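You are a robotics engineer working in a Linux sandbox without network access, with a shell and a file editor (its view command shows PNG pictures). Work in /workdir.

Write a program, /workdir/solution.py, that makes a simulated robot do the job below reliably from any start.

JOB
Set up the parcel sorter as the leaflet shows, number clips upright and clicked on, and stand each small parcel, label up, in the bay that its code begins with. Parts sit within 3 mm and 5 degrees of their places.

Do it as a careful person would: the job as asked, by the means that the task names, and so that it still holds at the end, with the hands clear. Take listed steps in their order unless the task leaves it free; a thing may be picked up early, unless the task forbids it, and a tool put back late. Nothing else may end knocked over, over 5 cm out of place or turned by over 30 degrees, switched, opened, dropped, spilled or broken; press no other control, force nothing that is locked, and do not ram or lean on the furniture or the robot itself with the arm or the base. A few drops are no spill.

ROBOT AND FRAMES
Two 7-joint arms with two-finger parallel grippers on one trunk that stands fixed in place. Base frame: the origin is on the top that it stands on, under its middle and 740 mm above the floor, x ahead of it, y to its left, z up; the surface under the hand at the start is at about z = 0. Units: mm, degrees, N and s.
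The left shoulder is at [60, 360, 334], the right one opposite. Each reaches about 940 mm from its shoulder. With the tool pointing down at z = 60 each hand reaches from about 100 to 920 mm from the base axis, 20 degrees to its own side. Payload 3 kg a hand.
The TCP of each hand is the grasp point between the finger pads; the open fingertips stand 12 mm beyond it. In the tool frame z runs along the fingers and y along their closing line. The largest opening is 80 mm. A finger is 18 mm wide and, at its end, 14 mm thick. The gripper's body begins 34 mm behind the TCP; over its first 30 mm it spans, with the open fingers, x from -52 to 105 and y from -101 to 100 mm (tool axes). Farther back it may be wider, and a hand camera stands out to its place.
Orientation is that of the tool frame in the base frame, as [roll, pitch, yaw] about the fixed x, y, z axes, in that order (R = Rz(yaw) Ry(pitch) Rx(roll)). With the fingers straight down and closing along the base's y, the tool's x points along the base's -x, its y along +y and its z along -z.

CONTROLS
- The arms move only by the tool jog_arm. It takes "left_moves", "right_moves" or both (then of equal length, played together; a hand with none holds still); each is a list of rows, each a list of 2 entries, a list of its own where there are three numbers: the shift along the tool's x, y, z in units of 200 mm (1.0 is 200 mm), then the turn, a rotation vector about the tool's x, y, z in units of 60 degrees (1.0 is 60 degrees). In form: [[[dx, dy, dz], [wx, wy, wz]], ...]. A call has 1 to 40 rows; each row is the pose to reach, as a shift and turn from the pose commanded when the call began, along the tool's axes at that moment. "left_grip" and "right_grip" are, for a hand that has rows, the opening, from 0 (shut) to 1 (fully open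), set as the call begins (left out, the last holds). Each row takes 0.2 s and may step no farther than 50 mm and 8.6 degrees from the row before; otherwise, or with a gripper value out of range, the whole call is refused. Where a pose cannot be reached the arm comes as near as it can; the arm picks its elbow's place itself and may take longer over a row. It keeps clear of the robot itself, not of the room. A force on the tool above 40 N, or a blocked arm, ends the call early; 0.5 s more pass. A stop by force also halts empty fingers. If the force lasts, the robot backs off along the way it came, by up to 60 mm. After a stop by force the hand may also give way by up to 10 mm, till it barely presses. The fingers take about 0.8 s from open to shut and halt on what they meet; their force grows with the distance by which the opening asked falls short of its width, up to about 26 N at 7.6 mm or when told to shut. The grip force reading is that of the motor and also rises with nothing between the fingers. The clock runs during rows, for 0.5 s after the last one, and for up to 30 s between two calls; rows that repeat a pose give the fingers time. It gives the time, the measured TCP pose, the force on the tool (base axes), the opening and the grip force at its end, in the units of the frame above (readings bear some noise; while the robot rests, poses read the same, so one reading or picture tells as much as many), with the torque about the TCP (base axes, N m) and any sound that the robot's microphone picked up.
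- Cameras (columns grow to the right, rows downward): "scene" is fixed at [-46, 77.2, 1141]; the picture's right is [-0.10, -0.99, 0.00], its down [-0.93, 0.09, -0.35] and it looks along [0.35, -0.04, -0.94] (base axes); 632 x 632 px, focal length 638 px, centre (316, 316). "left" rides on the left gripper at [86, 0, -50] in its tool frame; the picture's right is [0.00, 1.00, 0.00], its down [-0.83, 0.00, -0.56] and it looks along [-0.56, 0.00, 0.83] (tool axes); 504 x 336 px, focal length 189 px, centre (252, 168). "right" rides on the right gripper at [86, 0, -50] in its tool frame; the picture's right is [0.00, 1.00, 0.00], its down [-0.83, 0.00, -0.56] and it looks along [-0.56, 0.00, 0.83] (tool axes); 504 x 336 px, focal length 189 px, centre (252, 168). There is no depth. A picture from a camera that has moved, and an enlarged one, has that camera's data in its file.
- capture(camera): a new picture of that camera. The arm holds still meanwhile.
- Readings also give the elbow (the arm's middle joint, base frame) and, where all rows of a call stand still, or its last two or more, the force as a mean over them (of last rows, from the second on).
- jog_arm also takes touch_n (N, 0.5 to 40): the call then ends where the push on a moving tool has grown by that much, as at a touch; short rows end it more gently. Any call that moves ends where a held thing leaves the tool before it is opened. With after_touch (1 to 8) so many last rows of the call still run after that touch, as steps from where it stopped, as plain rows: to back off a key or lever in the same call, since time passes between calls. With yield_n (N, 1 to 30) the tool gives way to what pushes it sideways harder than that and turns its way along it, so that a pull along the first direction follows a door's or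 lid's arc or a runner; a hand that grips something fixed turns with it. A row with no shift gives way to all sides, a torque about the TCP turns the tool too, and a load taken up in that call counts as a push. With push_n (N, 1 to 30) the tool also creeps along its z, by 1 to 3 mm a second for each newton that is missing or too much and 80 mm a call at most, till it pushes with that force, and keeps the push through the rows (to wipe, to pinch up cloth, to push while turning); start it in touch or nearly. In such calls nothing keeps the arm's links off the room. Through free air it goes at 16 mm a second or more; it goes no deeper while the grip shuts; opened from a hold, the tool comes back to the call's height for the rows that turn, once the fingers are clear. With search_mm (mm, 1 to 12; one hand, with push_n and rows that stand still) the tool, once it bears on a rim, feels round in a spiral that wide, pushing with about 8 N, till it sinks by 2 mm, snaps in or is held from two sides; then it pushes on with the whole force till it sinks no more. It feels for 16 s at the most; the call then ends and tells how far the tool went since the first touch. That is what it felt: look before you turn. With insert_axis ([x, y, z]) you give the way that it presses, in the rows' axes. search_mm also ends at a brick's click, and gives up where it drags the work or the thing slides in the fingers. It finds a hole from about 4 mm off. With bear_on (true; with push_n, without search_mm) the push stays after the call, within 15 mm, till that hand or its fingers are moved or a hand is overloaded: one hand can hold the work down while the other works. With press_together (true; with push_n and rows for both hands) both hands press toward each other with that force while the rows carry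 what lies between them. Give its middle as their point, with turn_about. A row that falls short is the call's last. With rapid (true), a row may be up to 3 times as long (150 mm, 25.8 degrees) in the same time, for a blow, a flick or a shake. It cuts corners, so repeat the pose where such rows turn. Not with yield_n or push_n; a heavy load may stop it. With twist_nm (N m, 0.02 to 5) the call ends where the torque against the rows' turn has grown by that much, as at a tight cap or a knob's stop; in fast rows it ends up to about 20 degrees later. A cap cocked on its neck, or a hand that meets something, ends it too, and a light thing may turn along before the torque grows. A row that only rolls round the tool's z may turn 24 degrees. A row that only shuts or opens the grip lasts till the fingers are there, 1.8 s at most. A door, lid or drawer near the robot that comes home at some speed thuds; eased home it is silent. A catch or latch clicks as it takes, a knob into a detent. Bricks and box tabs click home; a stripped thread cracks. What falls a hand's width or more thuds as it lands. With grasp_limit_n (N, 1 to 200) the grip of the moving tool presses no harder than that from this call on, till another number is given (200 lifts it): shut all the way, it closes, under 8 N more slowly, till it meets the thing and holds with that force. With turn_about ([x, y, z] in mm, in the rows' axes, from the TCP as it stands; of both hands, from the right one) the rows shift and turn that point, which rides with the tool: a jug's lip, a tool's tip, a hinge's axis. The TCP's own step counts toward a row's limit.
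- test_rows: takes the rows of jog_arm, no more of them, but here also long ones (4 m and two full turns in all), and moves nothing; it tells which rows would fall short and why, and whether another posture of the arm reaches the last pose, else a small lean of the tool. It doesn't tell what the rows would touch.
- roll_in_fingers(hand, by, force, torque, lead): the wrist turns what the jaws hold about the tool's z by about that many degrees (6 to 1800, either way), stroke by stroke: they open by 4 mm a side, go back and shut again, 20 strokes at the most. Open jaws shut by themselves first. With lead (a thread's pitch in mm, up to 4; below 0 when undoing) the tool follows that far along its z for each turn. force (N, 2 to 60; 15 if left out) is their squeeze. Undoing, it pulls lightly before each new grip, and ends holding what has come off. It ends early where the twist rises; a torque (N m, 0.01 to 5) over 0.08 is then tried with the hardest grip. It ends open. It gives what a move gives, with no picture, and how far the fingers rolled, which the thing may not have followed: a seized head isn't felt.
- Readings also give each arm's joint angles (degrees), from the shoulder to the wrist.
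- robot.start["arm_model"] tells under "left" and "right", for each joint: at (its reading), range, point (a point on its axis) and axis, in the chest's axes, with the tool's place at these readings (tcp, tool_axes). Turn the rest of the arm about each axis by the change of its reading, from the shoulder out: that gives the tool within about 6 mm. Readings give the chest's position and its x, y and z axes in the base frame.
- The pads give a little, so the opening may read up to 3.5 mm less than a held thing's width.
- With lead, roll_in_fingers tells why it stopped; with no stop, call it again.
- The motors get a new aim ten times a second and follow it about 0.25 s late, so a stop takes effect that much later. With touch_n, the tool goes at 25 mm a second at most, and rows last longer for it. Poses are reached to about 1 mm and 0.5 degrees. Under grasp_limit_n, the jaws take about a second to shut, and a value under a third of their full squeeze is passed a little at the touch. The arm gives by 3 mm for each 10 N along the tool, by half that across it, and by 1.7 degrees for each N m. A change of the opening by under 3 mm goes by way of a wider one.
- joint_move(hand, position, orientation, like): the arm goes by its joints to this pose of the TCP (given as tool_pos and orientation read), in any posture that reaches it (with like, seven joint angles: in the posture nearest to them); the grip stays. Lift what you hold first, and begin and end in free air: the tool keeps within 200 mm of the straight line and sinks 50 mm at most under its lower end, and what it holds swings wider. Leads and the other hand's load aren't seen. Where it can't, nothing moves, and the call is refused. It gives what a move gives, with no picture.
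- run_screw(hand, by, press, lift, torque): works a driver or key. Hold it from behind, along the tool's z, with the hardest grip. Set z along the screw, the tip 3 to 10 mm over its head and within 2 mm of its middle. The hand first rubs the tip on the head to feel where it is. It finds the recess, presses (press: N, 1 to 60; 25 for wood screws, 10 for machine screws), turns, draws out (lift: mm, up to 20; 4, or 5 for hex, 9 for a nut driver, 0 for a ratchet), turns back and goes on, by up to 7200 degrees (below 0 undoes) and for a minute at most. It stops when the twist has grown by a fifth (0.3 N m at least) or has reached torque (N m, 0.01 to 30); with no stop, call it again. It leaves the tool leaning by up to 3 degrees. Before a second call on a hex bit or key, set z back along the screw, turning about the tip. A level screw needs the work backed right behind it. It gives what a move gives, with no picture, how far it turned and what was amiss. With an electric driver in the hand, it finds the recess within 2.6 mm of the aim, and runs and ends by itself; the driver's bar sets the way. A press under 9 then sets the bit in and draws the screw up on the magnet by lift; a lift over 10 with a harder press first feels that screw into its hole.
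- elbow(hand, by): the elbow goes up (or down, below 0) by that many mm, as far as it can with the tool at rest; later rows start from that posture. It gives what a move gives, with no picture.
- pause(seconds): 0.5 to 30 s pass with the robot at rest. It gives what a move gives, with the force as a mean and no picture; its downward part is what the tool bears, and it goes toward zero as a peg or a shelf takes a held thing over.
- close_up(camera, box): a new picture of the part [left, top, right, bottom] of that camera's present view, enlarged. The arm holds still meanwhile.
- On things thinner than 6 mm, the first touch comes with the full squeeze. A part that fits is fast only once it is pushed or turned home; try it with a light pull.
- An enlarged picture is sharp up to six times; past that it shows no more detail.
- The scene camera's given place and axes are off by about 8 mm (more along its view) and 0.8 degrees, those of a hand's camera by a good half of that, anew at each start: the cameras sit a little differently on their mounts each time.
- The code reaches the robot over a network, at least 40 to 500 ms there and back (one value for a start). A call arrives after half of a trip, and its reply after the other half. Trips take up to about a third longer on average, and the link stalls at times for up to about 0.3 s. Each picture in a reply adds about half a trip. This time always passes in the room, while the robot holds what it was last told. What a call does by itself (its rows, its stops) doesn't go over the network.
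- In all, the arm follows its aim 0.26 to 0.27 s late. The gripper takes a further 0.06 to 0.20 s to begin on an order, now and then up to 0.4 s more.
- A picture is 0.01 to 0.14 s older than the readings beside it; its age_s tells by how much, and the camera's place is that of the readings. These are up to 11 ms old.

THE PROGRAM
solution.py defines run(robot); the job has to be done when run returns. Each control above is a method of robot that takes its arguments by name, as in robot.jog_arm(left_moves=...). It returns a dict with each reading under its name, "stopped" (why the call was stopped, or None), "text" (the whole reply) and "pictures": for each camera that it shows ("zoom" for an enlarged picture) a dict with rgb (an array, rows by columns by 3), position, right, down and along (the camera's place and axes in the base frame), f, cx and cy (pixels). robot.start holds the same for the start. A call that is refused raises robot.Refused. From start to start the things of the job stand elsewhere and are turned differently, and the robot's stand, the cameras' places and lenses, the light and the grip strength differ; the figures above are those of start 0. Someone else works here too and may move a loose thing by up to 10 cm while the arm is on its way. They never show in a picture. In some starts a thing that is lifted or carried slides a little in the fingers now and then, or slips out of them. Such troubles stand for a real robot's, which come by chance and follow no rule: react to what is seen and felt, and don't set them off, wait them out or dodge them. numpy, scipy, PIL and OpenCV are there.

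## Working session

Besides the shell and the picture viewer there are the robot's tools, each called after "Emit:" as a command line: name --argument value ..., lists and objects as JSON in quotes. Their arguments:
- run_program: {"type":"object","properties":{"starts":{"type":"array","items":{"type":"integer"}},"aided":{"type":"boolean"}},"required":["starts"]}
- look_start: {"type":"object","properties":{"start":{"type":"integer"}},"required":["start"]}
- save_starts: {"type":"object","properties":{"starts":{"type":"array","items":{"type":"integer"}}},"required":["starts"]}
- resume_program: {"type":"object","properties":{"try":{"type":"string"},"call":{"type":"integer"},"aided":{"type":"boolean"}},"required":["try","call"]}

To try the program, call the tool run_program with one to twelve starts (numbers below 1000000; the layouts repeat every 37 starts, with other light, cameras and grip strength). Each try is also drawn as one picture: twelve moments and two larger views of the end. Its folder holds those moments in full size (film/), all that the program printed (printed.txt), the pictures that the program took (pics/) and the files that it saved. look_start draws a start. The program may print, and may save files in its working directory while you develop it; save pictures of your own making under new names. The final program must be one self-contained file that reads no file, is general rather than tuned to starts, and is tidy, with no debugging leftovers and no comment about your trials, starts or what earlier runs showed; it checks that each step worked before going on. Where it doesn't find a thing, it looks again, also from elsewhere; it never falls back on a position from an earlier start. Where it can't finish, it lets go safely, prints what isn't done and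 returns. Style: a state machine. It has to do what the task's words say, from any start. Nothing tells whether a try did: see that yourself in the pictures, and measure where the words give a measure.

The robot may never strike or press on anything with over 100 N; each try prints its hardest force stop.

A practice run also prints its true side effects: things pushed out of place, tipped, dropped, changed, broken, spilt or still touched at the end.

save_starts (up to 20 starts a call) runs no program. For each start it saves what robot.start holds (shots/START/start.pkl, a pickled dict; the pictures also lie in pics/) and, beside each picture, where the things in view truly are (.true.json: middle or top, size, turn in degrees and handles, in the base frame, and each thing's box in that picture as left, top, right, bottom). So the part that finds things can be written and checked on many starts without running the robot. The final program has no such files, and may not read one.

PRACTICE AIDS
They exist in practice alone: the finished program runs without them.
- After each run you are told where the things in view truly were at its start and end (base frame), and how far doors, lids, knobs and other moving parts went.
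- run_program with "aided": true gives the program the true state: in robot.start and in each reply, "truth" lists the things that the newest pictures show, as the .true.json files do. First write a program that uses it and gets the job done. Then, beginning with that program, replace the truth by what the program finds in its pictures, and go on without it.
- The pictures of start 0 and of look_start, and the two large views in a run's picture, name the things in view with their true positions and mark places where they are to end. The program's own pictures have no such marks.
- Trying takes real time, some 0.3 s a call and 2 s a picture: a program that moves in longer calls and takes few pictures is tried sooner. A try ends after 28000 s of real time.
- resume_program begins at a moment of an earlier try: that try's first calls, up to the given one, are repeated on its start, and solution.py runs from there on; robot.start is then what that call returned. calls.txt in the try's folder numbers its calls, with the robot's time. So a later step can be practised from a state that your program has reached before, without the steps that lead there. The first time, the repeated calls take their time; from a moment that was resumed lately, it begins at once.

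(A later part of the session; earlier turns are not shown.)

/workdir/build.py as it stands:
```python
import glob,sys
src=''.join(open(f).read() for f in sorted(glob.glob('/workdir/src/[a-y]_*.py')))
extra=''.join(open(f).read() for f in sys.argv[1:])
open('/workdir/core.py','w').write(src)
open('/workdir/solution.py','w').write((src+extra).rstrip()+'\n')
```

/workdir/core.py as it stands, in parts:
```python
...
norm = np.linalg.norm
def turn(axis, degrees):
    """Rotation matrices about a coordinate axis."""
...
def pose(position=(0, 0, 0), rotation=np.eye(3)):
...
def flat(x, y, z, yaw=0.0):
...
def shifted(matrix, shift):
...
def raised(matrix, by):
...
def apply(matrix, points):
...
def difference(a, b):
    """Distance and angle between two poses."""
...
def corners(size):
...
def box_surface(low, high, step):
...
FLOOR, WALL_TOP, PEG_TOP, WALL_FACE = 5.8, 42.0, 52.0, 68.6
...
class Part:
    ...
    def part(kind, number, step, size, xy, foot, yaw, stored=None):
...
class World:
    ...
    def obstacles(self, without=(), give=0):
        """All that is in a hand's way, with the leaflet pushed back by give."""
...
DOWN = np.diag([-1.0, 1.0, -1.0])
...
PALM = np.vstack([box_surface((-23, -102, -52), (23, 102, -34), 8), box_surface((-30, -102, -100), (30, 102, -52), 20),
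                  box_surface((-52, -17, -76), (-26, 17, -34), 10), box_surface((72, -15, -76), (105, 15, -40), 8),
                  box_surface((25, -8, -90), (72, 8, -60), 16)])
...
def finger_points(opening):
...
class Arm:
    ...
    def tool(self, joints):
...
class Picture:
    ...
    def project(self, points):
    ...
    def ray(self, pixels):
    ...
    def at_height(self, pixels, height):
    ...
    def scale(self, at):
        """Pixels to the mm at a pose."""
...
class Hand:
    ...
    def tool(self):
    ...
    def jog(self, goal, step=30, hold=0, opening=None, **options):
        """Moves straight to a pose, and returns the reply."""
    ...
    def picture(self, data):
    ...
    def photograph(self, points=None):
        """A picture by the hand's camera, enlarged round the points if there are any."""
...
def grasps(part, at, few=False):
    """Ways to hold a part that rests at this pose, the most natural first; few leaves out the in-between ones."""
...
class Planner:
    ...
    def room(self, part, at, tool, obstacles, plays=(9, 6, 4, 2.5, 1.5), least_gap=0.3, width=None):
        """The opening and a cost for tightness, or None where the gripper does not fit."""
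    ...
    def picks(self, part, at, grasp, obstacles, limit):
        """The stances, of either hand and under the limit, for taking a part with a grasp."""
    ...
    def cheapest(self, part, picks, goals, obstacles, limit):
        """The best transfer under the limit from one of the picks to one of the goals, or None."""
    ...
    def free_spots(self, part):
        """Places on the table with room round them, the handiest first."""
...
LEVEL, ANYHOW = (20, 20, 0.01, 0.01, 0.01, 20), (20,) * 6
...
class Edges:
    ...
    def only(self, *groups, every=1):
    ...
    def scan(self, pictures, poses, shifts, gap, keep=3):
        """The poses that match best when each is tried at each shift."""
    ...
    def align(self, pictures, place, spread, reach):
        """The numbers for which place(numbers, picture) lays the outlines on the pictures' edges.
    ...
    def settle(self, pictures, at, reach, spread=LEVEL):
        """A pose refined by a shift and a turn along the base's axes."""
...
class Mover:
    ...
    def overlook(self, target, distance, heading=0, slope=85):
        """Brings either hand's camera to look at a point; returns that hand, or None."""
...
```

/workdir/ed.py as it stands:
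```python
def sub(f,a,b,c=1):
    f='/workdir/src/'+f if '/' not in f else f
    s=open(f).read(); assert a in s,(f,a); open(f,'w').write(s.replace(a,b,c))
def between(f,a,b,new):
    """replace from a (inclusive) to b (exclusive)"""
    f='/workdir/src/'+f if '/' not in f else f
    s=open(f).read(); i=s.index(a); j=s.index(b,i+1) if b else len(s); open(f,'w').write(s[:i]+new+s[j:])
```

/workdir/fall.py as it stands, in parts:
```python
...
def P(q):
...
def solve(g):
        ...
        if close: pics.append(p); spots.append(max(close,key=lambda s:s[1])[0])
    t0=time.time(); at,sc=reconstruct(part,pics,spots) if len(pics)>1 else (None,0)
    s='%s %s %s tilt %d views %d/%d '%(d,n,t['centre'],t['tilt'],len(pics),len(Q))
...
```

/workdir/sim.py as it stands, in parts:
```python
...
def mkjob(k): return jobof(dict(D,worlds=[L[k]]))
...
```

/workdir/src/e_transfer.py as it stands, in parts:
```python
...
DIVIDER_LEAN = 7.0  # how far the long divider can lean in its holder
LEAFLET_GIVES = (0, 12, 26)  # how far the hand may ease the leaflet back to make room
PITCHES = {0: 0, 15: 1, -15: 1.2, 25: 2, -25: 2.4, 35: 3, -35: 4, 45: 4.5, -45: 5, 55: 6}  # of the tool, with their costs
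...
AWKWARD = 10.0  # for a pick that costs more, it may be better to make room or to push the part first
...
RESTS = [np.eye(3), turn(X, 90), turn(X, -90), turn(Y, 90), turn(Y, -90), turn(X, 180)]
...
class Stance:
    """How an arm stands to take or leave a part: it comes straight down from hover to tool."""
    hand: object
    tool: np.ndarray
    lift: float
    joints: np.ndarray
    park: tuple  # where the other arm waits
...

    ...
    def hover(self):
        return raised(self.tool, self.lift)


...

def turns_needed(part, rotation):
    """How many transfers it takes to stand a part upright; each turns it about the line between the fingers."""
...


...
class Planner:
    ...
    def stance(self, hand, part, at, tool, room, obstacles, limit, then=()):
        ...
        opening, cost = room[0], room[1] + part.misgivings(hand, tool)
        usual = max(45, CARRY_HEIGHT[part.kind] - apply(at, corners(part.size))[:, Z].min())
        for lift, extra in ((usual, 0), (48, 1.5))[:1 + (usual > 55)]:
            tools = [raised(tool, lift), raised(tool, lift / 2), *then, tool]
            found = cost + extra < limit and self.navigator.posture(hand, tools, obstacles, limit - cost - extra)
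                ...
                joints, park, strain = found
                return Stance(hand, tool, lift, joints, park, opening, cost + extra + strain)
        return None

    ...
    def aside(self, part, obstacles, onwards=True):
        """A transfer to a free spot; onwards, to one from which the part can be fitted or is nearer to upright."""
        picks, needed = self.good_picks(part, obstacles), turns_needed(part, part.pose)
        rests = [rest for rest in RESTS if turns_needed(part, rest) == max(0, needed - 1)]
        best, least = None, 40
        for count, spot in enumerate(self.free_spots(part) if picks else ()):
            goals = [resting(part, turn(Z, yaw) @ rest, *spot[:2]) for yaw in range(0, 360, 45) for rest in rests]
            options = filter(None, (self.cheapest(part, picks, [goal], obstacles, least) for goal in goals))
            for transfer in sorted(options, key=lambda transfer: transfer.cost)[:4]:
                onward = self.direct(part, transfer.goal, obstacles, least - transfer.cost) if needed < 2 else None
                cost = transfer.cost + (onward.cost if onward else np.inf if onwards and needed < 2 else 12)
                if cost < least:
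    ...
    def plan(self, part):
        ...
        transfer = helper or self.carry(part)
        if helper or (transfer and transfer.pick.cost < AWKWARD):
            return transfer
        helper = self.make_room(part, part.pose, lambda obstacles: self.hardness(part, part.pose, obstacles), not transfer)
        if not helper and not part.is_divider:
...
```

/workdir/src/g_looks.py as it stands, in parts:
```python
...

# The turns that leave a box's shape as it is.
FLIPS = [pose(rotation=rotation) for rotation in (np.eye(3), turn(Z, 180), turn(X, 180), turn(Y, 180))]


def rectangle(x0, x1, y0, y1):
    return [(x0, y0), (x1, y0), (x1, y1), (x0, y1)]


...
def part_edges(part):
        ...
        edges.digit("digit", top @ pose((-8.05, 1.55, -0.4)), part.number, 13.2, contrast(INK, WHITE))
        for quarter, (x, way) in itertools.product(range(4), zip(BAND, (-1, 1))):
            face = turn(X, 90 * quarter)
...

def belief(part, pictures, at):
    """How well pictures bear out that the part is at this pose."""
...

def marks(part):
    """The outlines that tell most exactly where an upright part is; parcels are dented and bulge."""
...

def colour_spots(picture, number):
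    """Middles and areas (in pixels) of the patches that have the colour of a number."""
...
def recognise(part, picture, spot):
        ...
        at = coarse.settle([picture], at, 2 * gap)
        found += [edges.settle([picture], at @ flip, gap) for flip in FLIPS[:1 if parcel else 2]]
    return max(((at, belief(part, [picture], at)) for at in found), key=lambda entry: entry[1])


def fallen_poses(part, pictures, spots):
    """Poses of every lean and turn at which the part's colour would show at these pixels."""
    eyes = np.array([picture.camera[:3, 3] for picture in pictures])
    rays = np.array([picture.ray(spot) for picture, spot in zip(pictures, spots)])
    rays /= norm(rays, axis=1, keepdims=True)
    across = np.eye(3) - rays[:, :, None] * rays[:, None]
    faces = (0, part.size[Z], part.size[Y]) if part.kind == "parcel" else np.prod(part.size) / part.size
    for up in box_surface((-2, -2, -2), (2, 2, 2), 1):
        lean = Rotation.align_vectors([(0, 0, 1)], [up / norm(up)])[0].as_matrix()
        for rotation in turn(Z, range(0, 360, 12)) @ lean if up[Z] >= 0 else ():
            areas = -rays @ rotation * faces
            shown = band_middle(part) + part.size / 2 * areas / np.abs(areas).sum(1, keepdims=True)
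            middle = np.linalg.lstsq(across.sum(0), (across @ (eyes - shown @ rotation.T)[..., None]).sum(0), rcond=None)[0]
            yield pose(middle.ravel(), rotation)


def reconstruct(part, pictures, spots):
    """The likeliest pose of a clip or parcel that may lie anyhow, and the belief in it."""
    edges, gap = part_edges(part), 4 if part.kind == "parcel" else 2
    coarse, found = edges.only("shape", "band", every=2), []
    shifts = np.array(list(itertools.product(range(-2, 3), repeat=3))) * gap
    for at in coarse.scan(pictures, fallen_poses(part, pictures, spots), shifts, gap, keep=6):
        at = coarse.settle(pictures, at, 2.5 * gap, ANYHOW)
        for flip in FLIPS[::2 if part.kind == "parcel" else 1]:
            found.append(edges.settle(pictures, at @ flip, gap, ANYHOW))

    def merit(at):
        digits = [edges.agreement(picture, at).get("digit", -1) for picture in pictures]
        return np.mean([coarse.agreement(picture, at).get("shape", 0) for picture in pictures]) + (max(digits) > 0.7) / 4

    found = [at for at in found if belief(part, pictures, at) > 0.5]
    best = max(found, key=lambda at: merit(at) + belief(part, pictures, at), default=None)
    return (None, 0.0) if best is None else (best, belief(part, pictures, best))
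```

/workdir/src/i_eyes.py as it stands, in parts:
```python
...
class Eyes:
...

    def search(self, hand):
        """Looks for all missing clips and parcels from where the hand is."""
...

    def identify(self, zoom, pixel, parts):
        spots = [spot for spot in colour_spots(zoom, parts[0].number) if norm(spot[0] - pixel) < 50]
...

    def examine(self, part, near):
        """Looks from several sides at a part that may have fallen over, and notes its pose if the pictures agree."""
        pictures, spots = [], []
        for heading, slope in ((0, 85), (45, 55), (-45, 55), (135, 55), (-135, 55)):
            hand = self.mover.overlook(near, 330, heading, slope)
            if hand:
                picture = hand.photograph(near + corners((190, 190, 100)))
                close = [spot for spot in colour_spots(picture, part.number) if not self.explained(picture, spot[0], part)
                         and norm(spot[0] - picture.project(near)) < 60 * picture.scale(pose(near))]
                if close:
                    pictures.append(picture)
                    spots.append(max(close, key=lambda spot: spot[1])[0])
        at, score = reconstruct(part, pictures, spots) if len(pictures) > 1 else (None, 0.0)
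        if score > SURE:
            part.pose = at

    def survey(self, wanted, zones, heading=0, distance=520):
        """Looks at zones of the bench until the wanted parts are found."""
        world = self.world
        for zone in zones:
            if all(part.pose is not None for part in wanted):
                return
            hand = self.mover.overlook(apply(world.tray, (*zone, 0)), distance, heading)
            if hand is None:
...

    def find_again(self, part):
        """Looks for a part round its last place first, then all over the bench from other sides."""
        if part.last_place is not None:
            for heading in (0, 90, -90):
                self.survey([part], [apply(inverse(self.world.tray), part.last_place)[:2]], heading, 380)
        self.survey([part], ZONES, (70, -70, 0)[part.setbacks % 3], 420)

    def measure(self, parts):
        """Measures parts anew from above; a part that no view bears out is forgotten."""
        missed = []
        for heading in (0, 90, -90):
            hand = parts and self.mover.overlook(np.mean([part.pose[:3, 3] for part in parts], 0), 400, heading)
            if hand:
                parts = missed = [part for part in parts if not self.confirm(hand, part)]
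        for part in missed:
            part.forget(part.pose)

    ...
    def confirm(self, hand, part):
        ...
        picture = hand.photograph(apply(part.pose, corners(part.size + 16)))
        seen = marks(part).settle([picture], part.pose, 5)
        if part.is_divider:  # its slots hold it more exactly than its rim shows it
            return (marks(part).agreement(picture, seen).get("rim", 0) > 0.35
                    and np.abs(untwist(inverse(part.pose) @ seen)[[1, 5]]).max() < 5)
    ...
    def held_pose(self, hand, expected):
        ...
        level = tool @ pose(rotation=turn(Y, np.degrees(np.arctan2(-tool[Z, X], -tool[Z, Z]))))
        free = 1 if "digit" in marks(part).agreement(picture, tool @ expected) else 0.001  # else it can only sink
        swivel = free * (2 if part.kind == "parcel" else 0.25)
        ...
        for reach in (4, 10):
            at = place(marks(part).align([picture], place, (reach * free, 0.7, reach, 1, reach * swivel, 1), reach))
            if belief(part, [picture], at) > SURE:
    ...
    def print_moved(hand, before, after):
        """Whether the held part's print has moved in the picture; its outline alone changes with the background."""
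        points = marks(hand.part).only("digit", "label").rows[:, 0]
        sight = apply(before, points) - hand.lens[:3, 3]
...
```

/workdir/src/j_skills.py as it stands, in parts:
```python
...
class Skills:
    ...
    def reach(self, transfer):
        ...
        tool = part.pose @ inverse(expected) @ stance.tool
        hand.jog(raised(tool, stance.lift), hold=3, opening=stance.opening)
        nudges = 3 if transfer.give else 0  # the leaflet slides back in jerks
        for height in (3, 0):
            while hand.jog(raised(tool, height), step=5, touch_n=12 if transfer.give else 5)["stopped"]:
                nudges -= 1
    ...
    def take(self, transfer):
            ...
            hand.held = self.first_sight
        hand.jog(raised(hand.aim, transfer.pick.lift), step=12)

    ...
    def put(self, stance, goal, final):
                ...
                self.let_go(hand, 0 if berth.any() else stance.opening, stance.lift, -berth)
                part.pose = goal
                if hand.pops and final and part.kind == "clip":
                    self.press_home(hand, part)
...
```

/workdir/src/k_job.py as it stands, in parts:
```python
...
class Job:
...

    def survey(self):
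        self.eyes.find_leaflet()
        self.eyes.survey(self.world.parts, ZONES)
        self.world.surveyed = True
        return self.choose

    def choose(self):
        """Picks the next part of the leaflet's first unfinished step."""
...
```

View /workdir/v/a.png

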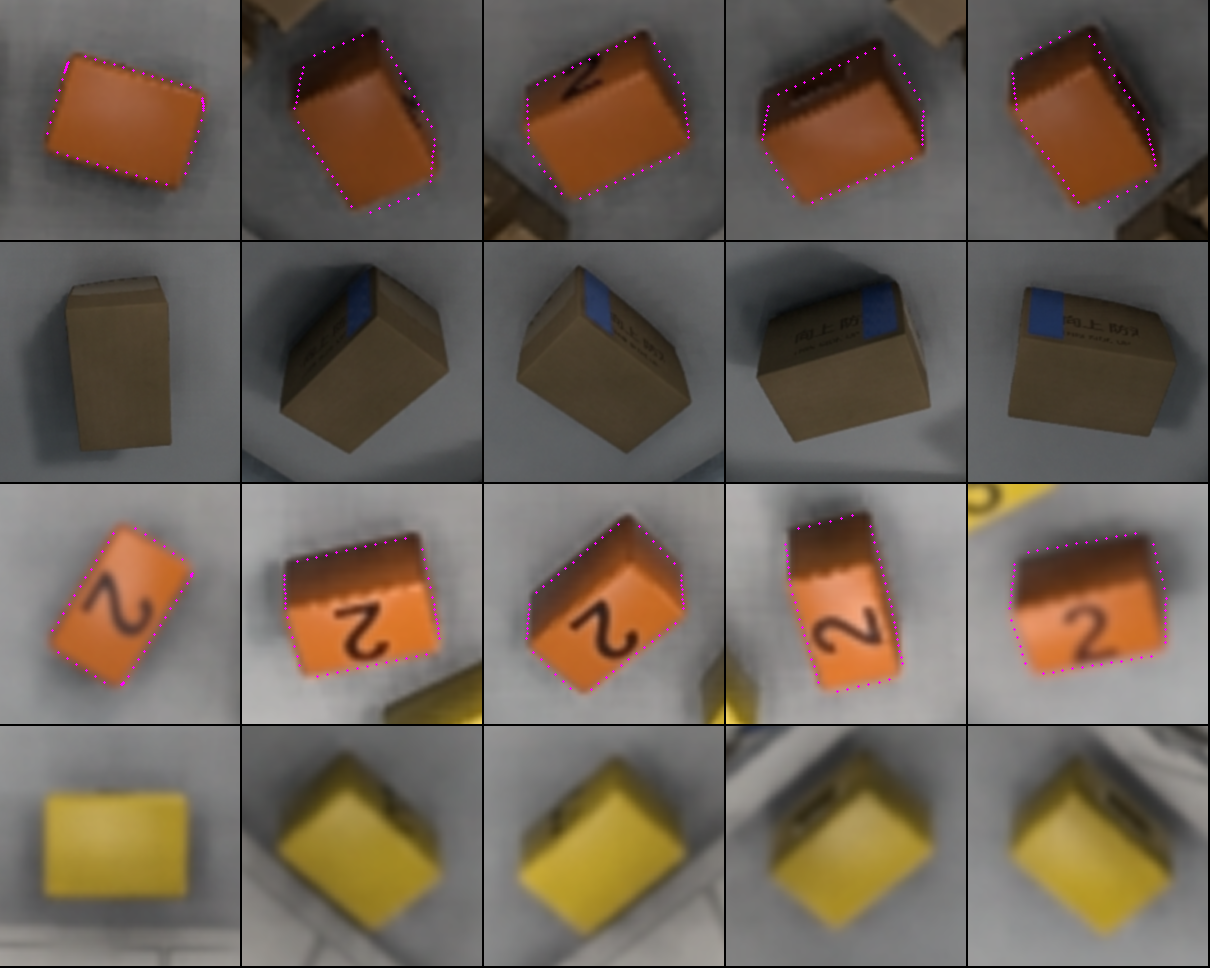

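```bash
cd /workdir; cat > e.py <<'E'
from ed import *
sub('g_looks.py','itertools.product(range(4), zip(BAND','itertools.product((-1, 0, 1), zip(BAND')
between('g_looks.py','''def belief(''','''def marks(''','''def belief(part, picture, at):
    """How well a picture bears out that the part is at this pose."""
    agreement = part_edges(part).agreement(picture, at)
    if at[Z, Z] < 0.9:  # the print of a fallen part lies in the shade
        return 0.15 + np.mean([agreement[group] for group in ("shape", "band") if group in agreement] or [0.0])
    scores = list(agreement.values()) or [0.0]
    if part.kind == "parcel" and "digit" in agreement:  # glare on a parcel's top can wipe out all but the print
        return (2 * agreement["digit"] + np.mean(scores)) / 3 - 0.15
    return (np.mean(scores) + min(scores)) / 2


''')
between('g_looks.py','''def marks(''','''def colour_spots(''','''def marks(part, at):
    """The outlines that tell most exactly where a part is; parcels are dented and bulge."""
    edges = part_edges(part)
    if part.is_divider:
        return edges.only("rim")
    return edges.only("label", "digit", "band") if part.kind == "parcel" and at[Z, Z] > 0.9 else edges


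''')
between('g_looks.py','''def fallen_poses(''',None,'''def fallen_poses(part, pictures, spots):
    """Poses of every lean and turn at which the part's colour would show at these pixels."""
    eyes = np.array([picture.camera[:3, 3] for picture in pictures])
    rays = np.array([picture.ray(spot) for picture, spot in zip(pictures, spots)])
    rays /= norm(rays, axis=1, keepdims=True)
    across, parcel = np.eye(3) - rays[:, :, None] * rays[:, None], part.kind == "parcel"
    for up in box_surface((-2, -2, -2 * parcel), (2, 2, 2), 1):
        if np.abs(up).max() < 2:
            continue
        for rotation in turn(Z, range(0, 360, 12)) @ Rotation.align_vectors([(0, 0, 1)], [up])[0].as_matrix():
            areas = -rays @ rotation / part.size
            if parcel:  # the band runs over the top and the two long sides
                areas = np.clip(areas, (0, -1, 0), (0, 1, 1))
            shown = band_middle(part) + part.size / 2 * areas / (np.abs(areas).sum(1, keepdims=True) + 1e-9)
            misses = np.einsum("nij,nj->i", across, eyes - shown @ rotation.T)
            yield pose(np.linalg.lstsq(across.sum(0), misses, rcond=None)[0], rotation)


def reconstruct(part, pictures, spots):
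    """The likeliest pose of a clip or parcel that may lie anyhow, or None if the pictures do not bear any out."""
    edges, parcel = part_edges(part), part.kind == "parcel"
    coarse, gap, found = edges.only("shape", "band", every=2), 4 if parcel else 2, []
    shifts = np.array(list(itertools.product(range(-2, 3), repeat=3))) * gap
    for rough in coarse.scan(pictures, fallen_poses(part, pictures, spots), shifts, gap, keep=4):
        rough = coarse.settle(pictures, rough, 2.5 * gap, ANYHOW)
        for roll, yaw in itertools.product(range(0, 360, 90), (0, 180)[:2 - parcel]):
            at = edges.settle(pictures, rough @ pose(rotation=turn(X, roll) @ turn(Z, yaw)), gap, ANYHOW)
            levels = [laid_flat(part, at, level) for level in (0, FLOOR, WALL_TOP)]
            level = min(levels, key=lambda level: difference(at, level)[0])
            lies_flat = np.less(difference(at, level), (3.5, 5 if parcel else 9)).all()
            found.append((edges.settle(pictures, level, gap) if lies_flat else at, lies_flat))

    def evidence(at):
        """By group: a good match speaks for the pose, a poor one against it, and one out of sight does neither."""
        agreements = [edges.agreement(picture, at) for picture in pictures]
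        return {group: np.mean([a.get(group, 0.35) - 0.35 for a in agreements]) for group in np.unique(edges.groups)}

    best, _ = max(found, key=lambda entry: sum(evidence(entry[0]).values()) + 0.05 * entry[1])
    scores = evidence(best)
    return best if scores["shape"] > 0.1 and sum(scores.values()) > 0.25 else None


''')
sub('g_looks.py','belief(part, [picture], at)) for at','belief(part, picture, at)) for at')
sub('g_looks.py','''FLIPS[:1 if parcel else 2]]''','''(pose(), flat(0, 0, 0, 180))[:2 - parcel]]''')
between('g_looks.py','''
# The turns that leave''','''

def rectangle''','')
sub('i_eyes.py','belief(part, [picture],','belief(part, picture,',9)
sub('i_eyes.py','marks(part).settle([picture], part.pose, 5)','marks(part, part.pose).settle([picture], part.pose, 5)')
sub('i_eyes.py','marks(part).agreement(picture, seen)','marks(part, seen).agreement(picture, seen)')
sub('i_eyes.py','''        free = 1 if "digit" in marks(part).agreement''','''        edges = marks(part, tool @ expected)
        free = 1 if "digit" in edges.agreement''')
sub('i_eyes.py','place(marks(part).align(','place(edges.align(')
sub('i_eyes.py','marks(hand.part).only(','part_edges(hand.part).only(')
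between('i_eyes.py','''    def search(self''','''    def identify(''','''    def patches(self, picture, number, fallen=None):
        """Where, about, a picture shows a number's colour that nothing known accounts for; the largest come first."""
        for pixel, area in sorted(colour_spots(picture, number), key=lambda spot: -spot[1]):
            middle = picture.at_height(pixel, 35)
            if 130 < area / picture.scale(pose(middle)) ** 2 < 9000 and not self.explained(picture, pixel, fallen):
                yield middle

    def search(self, hand):
        """Looks for all missing clips and parcels, standing upright, from where the hand is."""
        wide = self.wide_picture(hand)
        for number in COLOURS:
            for middle in self.patches(wide, number):
                missing = [p for p in self.world.parts if p.pose is None and p.number == number and not p.is_divider]
                if missing:
                    zoom = hand.photograph(middle + corners((150, 150, 30)))
                    self.identify(zoom, zoom.project(middle), missing)

''')
between('i_eyes.py','''    def examine(self''','''    def survey(self''','''    def examine(self, part, near):
        """Looks from several sides at a part that may have fallen over, and notes its pose if the pictures agree."""
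        pictures, spots = [], []
        for heading, slope in ((0, 85), (45, 50), (-45, 50), (135, 50), (-135, 50)):
            hand = self.mover.overlook(near, 280, heading, slope)
            patches = hand and self.patches(hand.photograph(near + corners((170, 170, 60))), part.number, part)
            middle = next((patch for patch in patches or () if norm(patch - near) < 80), None)
            if middle is not None:
                pictures.append(hand.photograph(middle + corners(np.full(3, 1.5 * max(part.size)))))
                spots.append(pictures[-1].project(middle))
        if len(pictures) > 1:
            part.pose = reconstruct(part, pictures, spots)

''')
between('i_eyes.py','''    def find_again(self''','''    def measure(self''','''    def find_again(self, part):
        """Looks for a part round its last place first, then all over the bench from other sides."""
        tray, examined = self.world.tray, []
        looks = [(part.last_place, heading) for heading in (0, 90, -90) if part.last_place is not None]
        looks += [(apply(tray, (*zone, 0)), (70, -70, 0)[part.setbacks % 3]) for zone in ZONES]
        for place, heading in looks:
            hand = part.pose is None and self.mover.overlook(place, 400, heading)
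            if hand and part.is_divider:
                self.find_stored(hand, [part])
            elif hand:
                for near in sorted(self.patches(self.wide_picture(hand), part.number, part), key=lambda at: norm(at - place)):
                    if part.pose is None and all(norm(near - other) > 45 for other in examined):
                        examined.append(near)
                        self.examine(part, near)

''')
sub('i_eyes.py','''    def survey(self, wanted, zones, heading=0, distance=520):
        """Looks at zones of the bench until the wanted parts are found."""
        world = self.world
        for zone in zones:
            if all(part.pose is not None for part in wanted):
                return
            hand = self.mover.overlook(apply(world.tray, (*zone, 0)), distance, heading)''','''    def survey(self):
        """Looks at zones of the bench until all parts are found."""
        world = self.world
        for zone in ZONES:
            if all(part.pose is not None for part in world.parts):
                return
            hand = self.mover.overlook(apply(world.tray, (*zone, 0)), 520)''')
sub('k_job.py','self.eyes.survey(self.world.parts, ZONES)','self.eyes.survey()')
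# tilted parts and leaning releases
sub('e_transfer.py','''def turns_needed(''','''def upwards(at):
    """The direction of that axis of a pose which is nearest to the vertical, scaled to rise by 1."""
    axis = at[:3, np.argmax(np.abs(at[Z, :3]))]
    return axis / axis[Z]


def laid_flat(part, at, level=0.0):
    """The pose of a leaning part once it has dropped on its face."""
    righting = Rotation.align_vectors([(0, 0, 1)], [upwards(at)])[0].as_matrix()
    return resting(part, righting @ at[:3, :3], *at[:2, 3], level)


def turns_needed(''')
sub('e_transfer.py','''it comes straight down from hover to tool."""
    hand: object
    tool: np.ndarray
''','''it comes straight down from hover to tool."""
    hand: object
    tool: np.ndarray
    up: np.ndarray  # aslant, for a part that leans
''')
sub('e_transfer.py','return raised(self.tool, self.lift)','return shifted(self.tool, self.up * self.lift)')
sub('e_transfer.py','''            tools = [raised(tool, lift), raised(tool, lift / 2), *then, tool]''','''            tools = [shifted(tool, up * lift), shifted(tool, up * lift / 2), *then, tool]''')
sub('e_transfer.py','Stance(hand, tool, lift,','Stance(hand, tool, up, lift,')
sub('e_transfer.py','''        usual = max(45''','''        up = upwards(at) if at is part.pose else np.eye(3)[Z]
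        usual = max(45''')
sub('e_transfer.py','''        best, least = None, 40
''','''        if needed and part.kind == "clip":  # the hand cannot lean far enough so low down, so the clip falls the rest
            rests = [turn(axis, lean) @ rest for rest in rests for axis in (X, Y) for lean in (CLIP_LEAN, -CLIP_LEAN)]
        best, least = None, 40
''')
sub('e_transfer.py','''                onward = self.direct(part, transfer.goal, obstacles, least - transfer.cost) if needed < 2 else None''','''                onward = needed < 2 and self.direct(part, laid_flat(part, transfer.goal), obstacles, least - transfer.cost)''')
sub('e_transfer.py','''LEAFLET_GIVES =''','''CLIP_LEAN = 25.0  # a clip that is let go at this lean drops on the face below it
LEAFLET_GIVES =''')
sub('j_skills.py','hand.jog(raised(tool, stance.lift), hold=3','hand.jog(shifted(tool, stance.up * stance.lift), hold=3')
sub('j_skills.py','while hand.jog(raised(tool, height), step=5,','while hand.jog(shifted(tool, stance.up * height), step=5,')
sub('j_skills.py','hand.jog(raised(hand.aim, transfer.pick.lift), step=12)','hand.jog(shifted(hand.aim, transfer.pick.up * transfer.pick.lift), step=12)')
sub('j_skills.py','''                part.pose = goal
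                if hand.pops''','''                part.pose = goal if final or goal is part.pose else laid_flat(part, goal)
                if hand.pops''')
E
python e.py; python build.py; sed -i 's/at,sc=reconstruct(part,pics,spots) if len(pics)>1 else (None,0)/at=reconstruct(part,pics,spots) if len(pics)>1 else None; sc=0/' fall.py; OMP_NUM_THREADS=1 OPENBLAS_NUM_THREADS=1 python fall.py 'runs/042*' | sed 's/sc 0.00//'
cat > t.py <<'E'
from sim import *
job=mkjob(29); W=job.world; P=job.planner
for name in('clip 3','parcel 6','parcel 3'):
    p=[x for x in W.parts if str(x)==name][0]; old=p.pose
    for k,rest in enumerate(RESTS[1:2]+RESTS[3:]):
        p.pose=resting(p,turn(Z,20)@rest,490,-60 if p.kind=='clip' else 470); s='';t0=time.time()
        for _ in range(5):
            T=P.plan(p)
            if T is None: s+=' FAIL'; break
            s+=' [%s %s %.0f+%.0f up%s]'%(T.part,'push' if T.grasp is None else T.pick.hand.name[0],T.pick.cost,T.put.cost,T.goal[2,:3].round(1))
            if T.final: break
            T.part.pose=laid_flat(T.part,T.goal)
        print(name,rest[2].round(),s,'%ds'%(time.time()-t0),flush=True)
    p.pose=old
E
timeout 500 python t.py
```

```text
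0 042167 clip 1 [332.0, 127.0, 16.0] tilt 0 views 5/5  17s
1 042167 clip 2 [468.0, 122.0, 9.0] tilt 90 views 5/5 err [-0.   0.8 -0.5] tilt 90  s:9,8,8,7,8 d:-,9,3,-,- 17s
2 042167 clip 3 [489.0, -75.0, 10.0] tilt 180 views 5/5 err [-0.2  0.8  0. ] tilt 180  s:9,7,8,7,7 17s
3 042167 clip 4 [366.0, 256.0, 9.0] tilt 90 views 5/5 err [ 0.3  0.2 -0.5] tilt 90  s:9,9,8,7,7 d:-,-,-,-,5 17s
4 042167 parcel 1 [341.0, -149.0, 35.0] tilt 10 views 5/5 err [-0.4  0.3  0.5] tilt 10  s:7,6,5,6,5 b:9,9,7,4,7 d:9,9,9,9,9 l:9,9,9,9,9 32s
5 042167 parcel 2 [478.0, -171.0, 42.0] tilt 90 views 3/5 err [ 0.1  0.2 -0.5] tilt 90  s:7,4,4 b:8,7,6 d:-,-,7 l:-,-,7 22s
6 042167 parcel 3 [164.0, -46.0, 24.0] tilt 90 views 5/5 err [ 0.1  0.7 -0. ] tilt 90  s:8,8,8,8,8 b:9,9,9,5,8 d:-,-,8,-,9 l:-,-,9,-,8 32s
7 042167 parcel 4 [251.0, 173.0, 73.0] tilt 73 views 5/5 err [0.9 0.2 1.1] tilt 74  s:5,6,7,7,6 b:6,8,8,8,7 d:7,-,9,-,5 l:6,-,9,-,6 38s
8 042167 parcel 5 [603.0, -309.0, 29.0] tilt 180 views 4/5 err [ 0.  -0.7  0. ] tilt 180  s:8,8,8,8 b:7,6,7,7 28s
9 042177 clip 1 [364.0, 196.0, 20.0] tilt 90 views 5/5 err [-0.6 -0.5 -0.2] tilt 90  s:9,8,6,6,4 d:-,7,6,-,- 18s
10 042177 clip 2 [400.0, 352.0, 10.0] tilt 0 views 5/5 err [0.2 0.  0. ] tilt 0  s:9,8,7,8,7 d:4,5,6,4,2 19s
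11 042177 clip 3 [512.0, 151.0, 9.0] tilt 90 views 5/5 err [ 0.8 -1.1  0.5] tilt 169  s:8,7,7,6,6 17s
12 042177 parcel 1 [290.0, -426.0, 27.0] tilt 90 views 5/5 err [-0.6 -0.  -0.5] tilt 90  s:7,8,7,7,7 b:4,7,6,5,7 d:-,7,-,-,- l:-,9,-,8,- 40s
13 042177 parcel 2 [323.0, -78.0, 67.0] tilt 90 views 5/5 err [ 0.1 -1.  -0.5] tilt 90  s:6,5,5,4,5 b:8,8,7,1,9 d:-,8,2,-,- l:-,9,8,-,- 46s
clip 3 [0. 1. 0.]  [clip 3 push 5+5 up[0. 1. 0.]] [clip 3 push 5+5 up[-0.  1.  0.]] [clip 3 push 5+5 up[-0.  1.  0.]] [clip 3 push 5+5 up[-0.  1.  0.]] [clip 3 push 5+5 up[-0.  1.  0.]] 12s
clip 3 [-1.  0.  0.]  [clip 3 push 3+3 up[-1.  0.  0.]] [clip 3 push 1+1 up[-1. -0.  0.]] [clip 3 push 3+3 up[-1. -0.  0.]] [clip 3 push 1+1 up[-1. -0.  0.]] [clip 3 push 3+3 up[-1. -0.  0.]] 10s
clip 3 [1. 0. 0.]  [clip 3 push 3+3 up[1. 0. 0.]] [clip 3 push 1+1 up[1. 0. 0.]] [clip 3 push 3+3 up[1. 0. 0.]] [clip 3 push 1+1 up[1. 0. 0.]] [clip 3 push 3+3 up[1. 0. 0.]] 11s
clip 3 [ 0.  0. -1.]  [clip 3 push 5+5 up[ 0.  0. -1.]] [clip 3 push 3+3 up[-0.  0. -1.]] [clip 3 push 5+5 up[-0.  0. -1.]] [clip 3 push 3+3 up[-0.  0. -1.]] [clip 3 push 5+5 up[-0.  0. -1.]] 15s
parcel 6 [0. 1. 0.]  [parcel 6 l 4+1 up[1. 0. 0.]] [parcel 6 l 6+1 up[0. 0. 1.]] [parcel 6 l 0+0 up[0. 0. 1.]] 6s
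parcel 6 [-1.  0.  0.]  [parcel 6 l 4+1 up[0. 0. 1.]] [parcel 6 l 0+0 up[0. 0. 1.]] 4s
parcel 6 [1. 0. 0.]  [parcel 6 l 10+1 up[0. 0. 1.]] [parcel 6 l 0+0 up[0. 0. 1.]] 4s
parcel 6 [ 0.  0. -1.]  [parcel 6 l 4+1 up[1. 0. 0.]] [parcel 6 l 10+1 up[0. 0. 1.]] [parcel 6 l 0+0 up[0. 0. 1.]] 11s
parcel 3 [0. 1. 0.]  [parcel 3 l 4+1 up[1. 0. 0.]] [parcel 3 push 0+0 up[ 1. -0.  0.]] [parcel 3 push 0+0 up[ 1. -0.  0.]] [parcel 3 push 1+1 up[ 1. -0.  0.]] [parcel 3 push 0+0 up[ 1. -0.  0.]] 26s
parcel 3 [-1.  0.  0.]  [parcel 3 push 0+0 up[-1.  0.  0.]] [parcel 3 push 0+0 up[-1. -0.  0.]] [parcel 3 push 0+0 up[-1. -0.  0.]] [parcel 3 push 0+0 up[-1. -0.  0.]] [parcel 3 push 0+0 up[-1. -0.  0.]] 31s
parcel 3 [1. 0. 0.]  [parcel 3 push 0+0 up[1. 0. 0.]] [parcel 3 push 0+0 up[1. 0. 0.]] [parcel 3 push 0+0 up[1. 0. 0.]] [parcel 3 push 0+0 up[1. 0. 0.]] [parcel 3 push 0+0 up[1. 0. 0.]] 30s
parcel 3 [ 0.  0. -1.]  [parcel 3 l 4+1 up[1. 0. 0.]] [parcel 3 push 0+0 up[1. 0. 0.]] [parcel 3 push 0+0 up[1. 0. 0.]] [parcel 3 push 3+3 up[1. 0. 0.]] [parcel 3 push 0+0 up[1. 0. 0.]] 28s
```

```bash
cd /workdir; sed -n 1,25p src/c_arm.py | cut -c1-170; python - <<'E'
from core import *
for p in (-65,-55,-45,-35,-25,-15,15,25,35,45,55,65):
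    R=DOWN@turn(Y,p); print(p,'min TCP z: palm %.0f fingers %.0f'%(5-(PALM@R[2]).min(),1.4-(finger_points(20)@R[2]).min()))
E
```

```text
# ---------------------------------------------------------------------------- the arms

DOWN = np.diag([-1.0, 1.0, -1.0])
FULLY_OPEN = 80.0
# Where an idle arm can wait: its heading outwards from straight ahead, and the bend of shoulder, elbow and wrist.
PARKS = ((60, -45, 135, 90), (100, -45, 135, 90), (15, -45, 135, 90), (0, -45, 135, 15))

# The gripper without its fingers, in the tool's frame: as points, and coarsely as spheres.
PALM = np.vstack([box_surface((-23, -102, -52), (23, 102, -34), 8), box_surface((-30, -102, -100), (30, 102, -52), 20),
                  box_surface((-52, -17, -76), (-26, 17, -34), 10), box_surface((72, -15, -76), (105, 15, -40), 8),
                  box_surface((25, -8, -90), (72, 8, -60), 16)])
HAND_SPHERES = [(0, -53, -105, 55), (10, 0, -135, 53), (-5, 80, -108, 32), (3, -79, -48, 38), (0, -25, -62, 40),
                (0, 25, -62, 40), (0, 92, -43, 30), (95, 0, -66, 30), (-39, 0, -42, 31), (0, -41, -6, 34), (0, 41, -6, 32)]
# Spheres round each link in its own frame, from the foot out. The robot does not let them overlap.
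LINK_SPHERES = [np.array(spheres, float) for spheres in (
    [(-70, 0, 50, 85), (0, 0, 34, 79), (13, 0, 108, 79), (-10, 0, 194, 56), (-9, 0, 255, 59)],
    [(-12, -80, 13, 61), (0, 0, 0, 61), (-12, 79, 14, 62)],
    [(14, 0, 106, 81), (-4, 0, 208, 51)],
    [(0, -58, 0, 59), (0, 58, 0, 59), (-75, 0, 85, 64)],
    [(0, 0, -215, 60), (0, -50, -120, 52), (0, 50, -120, 52), (-6, -84, 9, 57), (-3, 86, 11, 55)],
    [(0, 0, 0, 56), (-86, 0, -44, 56), (-92, 0, -7, 55)],
    HAND_SPHERES)]


@lru_cache(200)
-65 min TCP z: palm 83 fingers 15
-55 min TCP z: palm 68 fingers 16
-45 min TCP z: palm 51 fingers 16
-35 min TCP z: palm 32 fingers 16
-25 min TCP z: palm 13 fingers 16
-15 min TCP z: palm -6 fingers 15
15 min TCP z: palm -14 fingers 15
25 min TCP z: palm -4 fingers 16
35 min TCP z: palm 7 fingers 16
45 min TCP z: palm 18 fingers 16
55 min TCP z: palm 28 fingers 16
65 min TCP z: palm 38 fingers 15
```

```bash
cd /workdir; cat > e.py <<'E'
from ed import *
between('e_transfer.py','''        picks, needed = self.good_picks''','''        best, least = None, 40''','''        picks, needed = self.good_picks(part, obstacles), turns_needed(part, part.pose)
        left = max(0, needed - onwards)
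        rests = [rest for rest in RESTS if turns_needed(part, rest) == left]
        if left < needed and part.kind == "clip":  # the hand cannot lean far enough so low down
            rests = [turn(axis, lean) @ rest for rest in rests for axis in (X, Y) for lean in (CLIP_LEAN, -CLIP_LEAN)]
''')
sub('e_transfer.py','onward = needed < 2 and self.direct','onward = not left and self.direct')
sub('e_transfer.py','if onwards and needed < 2 else 12','if onwards and not left else 12')
sub('e_transfer.py','''        if helper or (transfer and transfer.pick.cost < AWKWARD):
            return transfer
''','''        if not part.upright and not part.is_divider:
            transfer = transfer or self.aside(part, self.world.obstacles([part]), onwards=False)
        if helper or (transfer and (transfer.pick.cost < AWKWARD or not part.upright)):
            return transfer
''')
E
python e.py; python build.py; timeout 500 python t.py
```

```text
clip 3 [0. 1. 0.]  [clip 3 l 3+0 up[0. 1. 0.]] [clip 3 l 0+0 up[0. 1. 0.]] [clip 3 l 0+0 up[0. 1. 0.]] [clip 3 l 0+0 up[0. 1. 0.]] [clip 3 l 0+0 up[0. 1. 0.]] 9s
clip 3 [-1.  0.  0.]  [clip 3 l 3+0 up[-1.  0.  0.]] [clip 3 l 0+0 up[-1.  0.  0.]] [clip 3 l 0+0 up[-1.  0.  0.]] [clip 3 l 0+0 up[-1.  0.  0.]] [clip 3 l 0+0 up[-1.  0.  0.]] 11s
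clip 3 [1. 0. 0.]  [clip 3 l 3+0 up[1. 0. 0.]] [clip 3 l 0+0 up[1. 0. 0.]] [clip 3 l 0+0 up[1. 0. 0.]] [clip 3 l 0+0 up[1. 0. 0.]] [clip 3 l 0+0 up[1. 0. 0.]] 9s
clip 3 [ 0.  0. -1.]  [clip 3 l 3+0 up[ 0.  0. -1.]] [clip 3 l 6+0 up[-0.9  0.  -0.4]] [clip 3 l 0+0 up[-1.  0.  0.]] [clip 3 l 0+0 up[-1.  0.  0.]] [clip 3 l 0+0 up[-1.  0.  0.]] 9s
parcel 6 [0. 1. 0.]  [parcel 6 l 4+1 up[1. 0. 0.]] [parcel 6 l 6+1 up[0. 0. 1.]] [parcel 6 l 0+0 up[0. 0. 1.]] 9s
parcel 6 [-1.  0.  0.]  [parcel 6 l 4+1 up[0. 0. 1.]] [parcel 6 l 0+0 up[0. 0. 1.]] 5s
parcel 6 [1. 0. 0.]  [parcel 6 l 10+1 up[0. 0. 1.]] [parcel 6 l 0+0 up[0. 0. 1.]] 5s
parcel 6 [ 0.  0. -1.]  [parcel 6 l 4+1 up[1. 0. 0.]] [parcel 6 l 10+1 up[0. 0. 1.]] [parcel 6 l 0+0 up[0. 0. 1.]] 11s
parcel 3 [0. 1. 0.]  [parcel 3 l 4+1 up[1. 0. 0.]] [parcel 3 l 0+0 up[1. 0. 0.]] [parcel 3 l 0+0 up[1. 0. 0.]] [parcel 3 l 0+0 up[1. 0. 0.]] [parcel 3 l 0+0 up[1. 0. 0.]] 26s
parcel 3 [-1.  0.  0.]  [parcel 3 l 0+0 up[-1.  0.  0.]] [parcel 3 l 0+0 up[-1.  0.  0.]] [parcel 3 l 0+0 up[-1.  0.  0.]] [parcel 3 l 0+0 up[-1.  0.  0.]] [parcel 3 l 0+0 up[-1.  0.  0.]] 30s
parcel 3 [1. 0. 0.]  [parcel 3 l 0+0 up[1. 0. 0.]] [parcel 3 l 0+0 up[1. 0. 0.]] [parcel 3 l 0+0 up[1. 0. 0.]] [parcel 3 l 0+0 up[1. 0. 0.]] [parcel 3 l 0+0 up[1. 0. 0.]] 26s
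parcel 3 [ 0.  0. -1.]  [parcel 3 l 4+1 up[1. 0. 0.]] [parcel 3 l 0+0 up[1. 0. 0.]] [parcel 3 l 0+0 up[1. 0. 0.]] [parcel 3 l 0+0 up[1. 0. 0.]] [parcel 3 l 0+0 up[1. 0. 0.]] 27s
```

```bash
cd /workdir; cat > t2.py <<'E'
from sim import *
job=mkjob(29); W=job.world; P=job.planner
for name,rest in(('parcel 3',RESTS[3]),('clip 3',RESTS[1])):
    p=[x for x in W.parts if str(x)==name][0]; spot=P.free_spots(p)[0]; p.pose=resting(p,rest,*spot[:2]); O=W.obstacles([p]); print(name,spot)
    seen={}
    for g in grasps(p,p.pose):
        tool=p.pose@g.tool; pitch=round(np.degrees(np.arctan2(tool[2,0],-tool[2,2])))
        if abs(pitch)<35 or pitch==35: continue
        r=P.room(p,p.pose,tool,O); st=[s.cost for s in P.picks(p,p.pose,g,O,99)]
        seen.setdefault((pitch,g.width),[]).append((bool(r),min(st,default=99)))
    print({k:(sum(a for a,b in v),round(min(b for a,b in v),1)) for k,v in seen.items()})
E
python t2.py
```

```text
parcel 3 [520 500   0]
{(-35, np.float64(48.0)): (40, np.float64(4.2)), (-35, np.float64(55.0)): (24, np.float64(4.7)), (45, np.float64(48.0)): (36, np.float64(8.4)), (45, np.float64(55.0)): (24, np.float64(5.3)), (-45, np.float64(48.0)): (38, np.float64(8.6)), (-45, np.float64(55.0)): (24, np.float64(5.8)), (55, np.float64(48.0)): (32, np.float64(12.1)), (55, np.float64(55.0)): (24, np.float64(6.8))}
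clip 3 [160 100   0]
{(-35, np.float64(28.0)): (0, 99), (-35, np.float64(20.0)): (0, 99), (45, np.float64(28.0)): (0, 99), (45, np.float64(20.0)): (0, 99), (-45, np.float64(28.0)): (0, 99), (-45, np.float64(20.0)): (0, 99), (55, np.float64(28.0)): (0, 99), (55, np.float64(20.0)): (0, 99)}
```

```bash
cd /workdir; cat > t2.py <<'E'
from sim import *
job=mkjob(29); W=job.world; P=job.planner
for name,rest,xy in(('parcel 3',RESTS[3],(520,500)),('clip 3',RESTS[1],(480,400))):
  p=[x for x in W.parts if str(x)==name][0]
  for q in W.parts:
    if q.kind=='clip' and q is not p: q.pose=None
  for yaw in range(0,360,45):
    p.pose=resting(p,turn(Z,yaw)@rest,*xy); O=W.obstacles([p]); t0=time.time()
    picks=P.good_picks(p,O); rests=[np.eye(3)] if p.kind=='parcel' else [turn(a,l) for a in(X,Y) for l in(25,-25)]
    T=P.cheapest(p,picks,[resting(p,turn(Z,y)@r,*xy) for y in range(0,360,45) for r in rests],O,40)
    print(name,yaw,len(picks),T and (round(T.pick.cost,1),round(T.put.cost,1),T.pick.hand.name),'%.1f'%(time.time()-t0))
E
python t2.py
```

```text
parcel 3 0 20 None 3.2
parcel 3 45 20 None 2.9
parcel 3 90 20 None 3.5
parcel 3 135 20 None 3.1
parcel 3 180 20 None 3.4
parcel 3 225 20 None 3.0
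parcel 3 270 20 None 4.0
parcel 3 315 20 None 3.3
clip 3 0 4 None 0.2
clip 3 45 6 None 0.4
clip 3 90 4 None 0.4
clip 3 135 8 None 0.3
clip 3 180 4 None 0.2
clip 3 225 6 None 0.4
clip 3 270 4 None 0.5
clip 3 315 8 None 0.4
```

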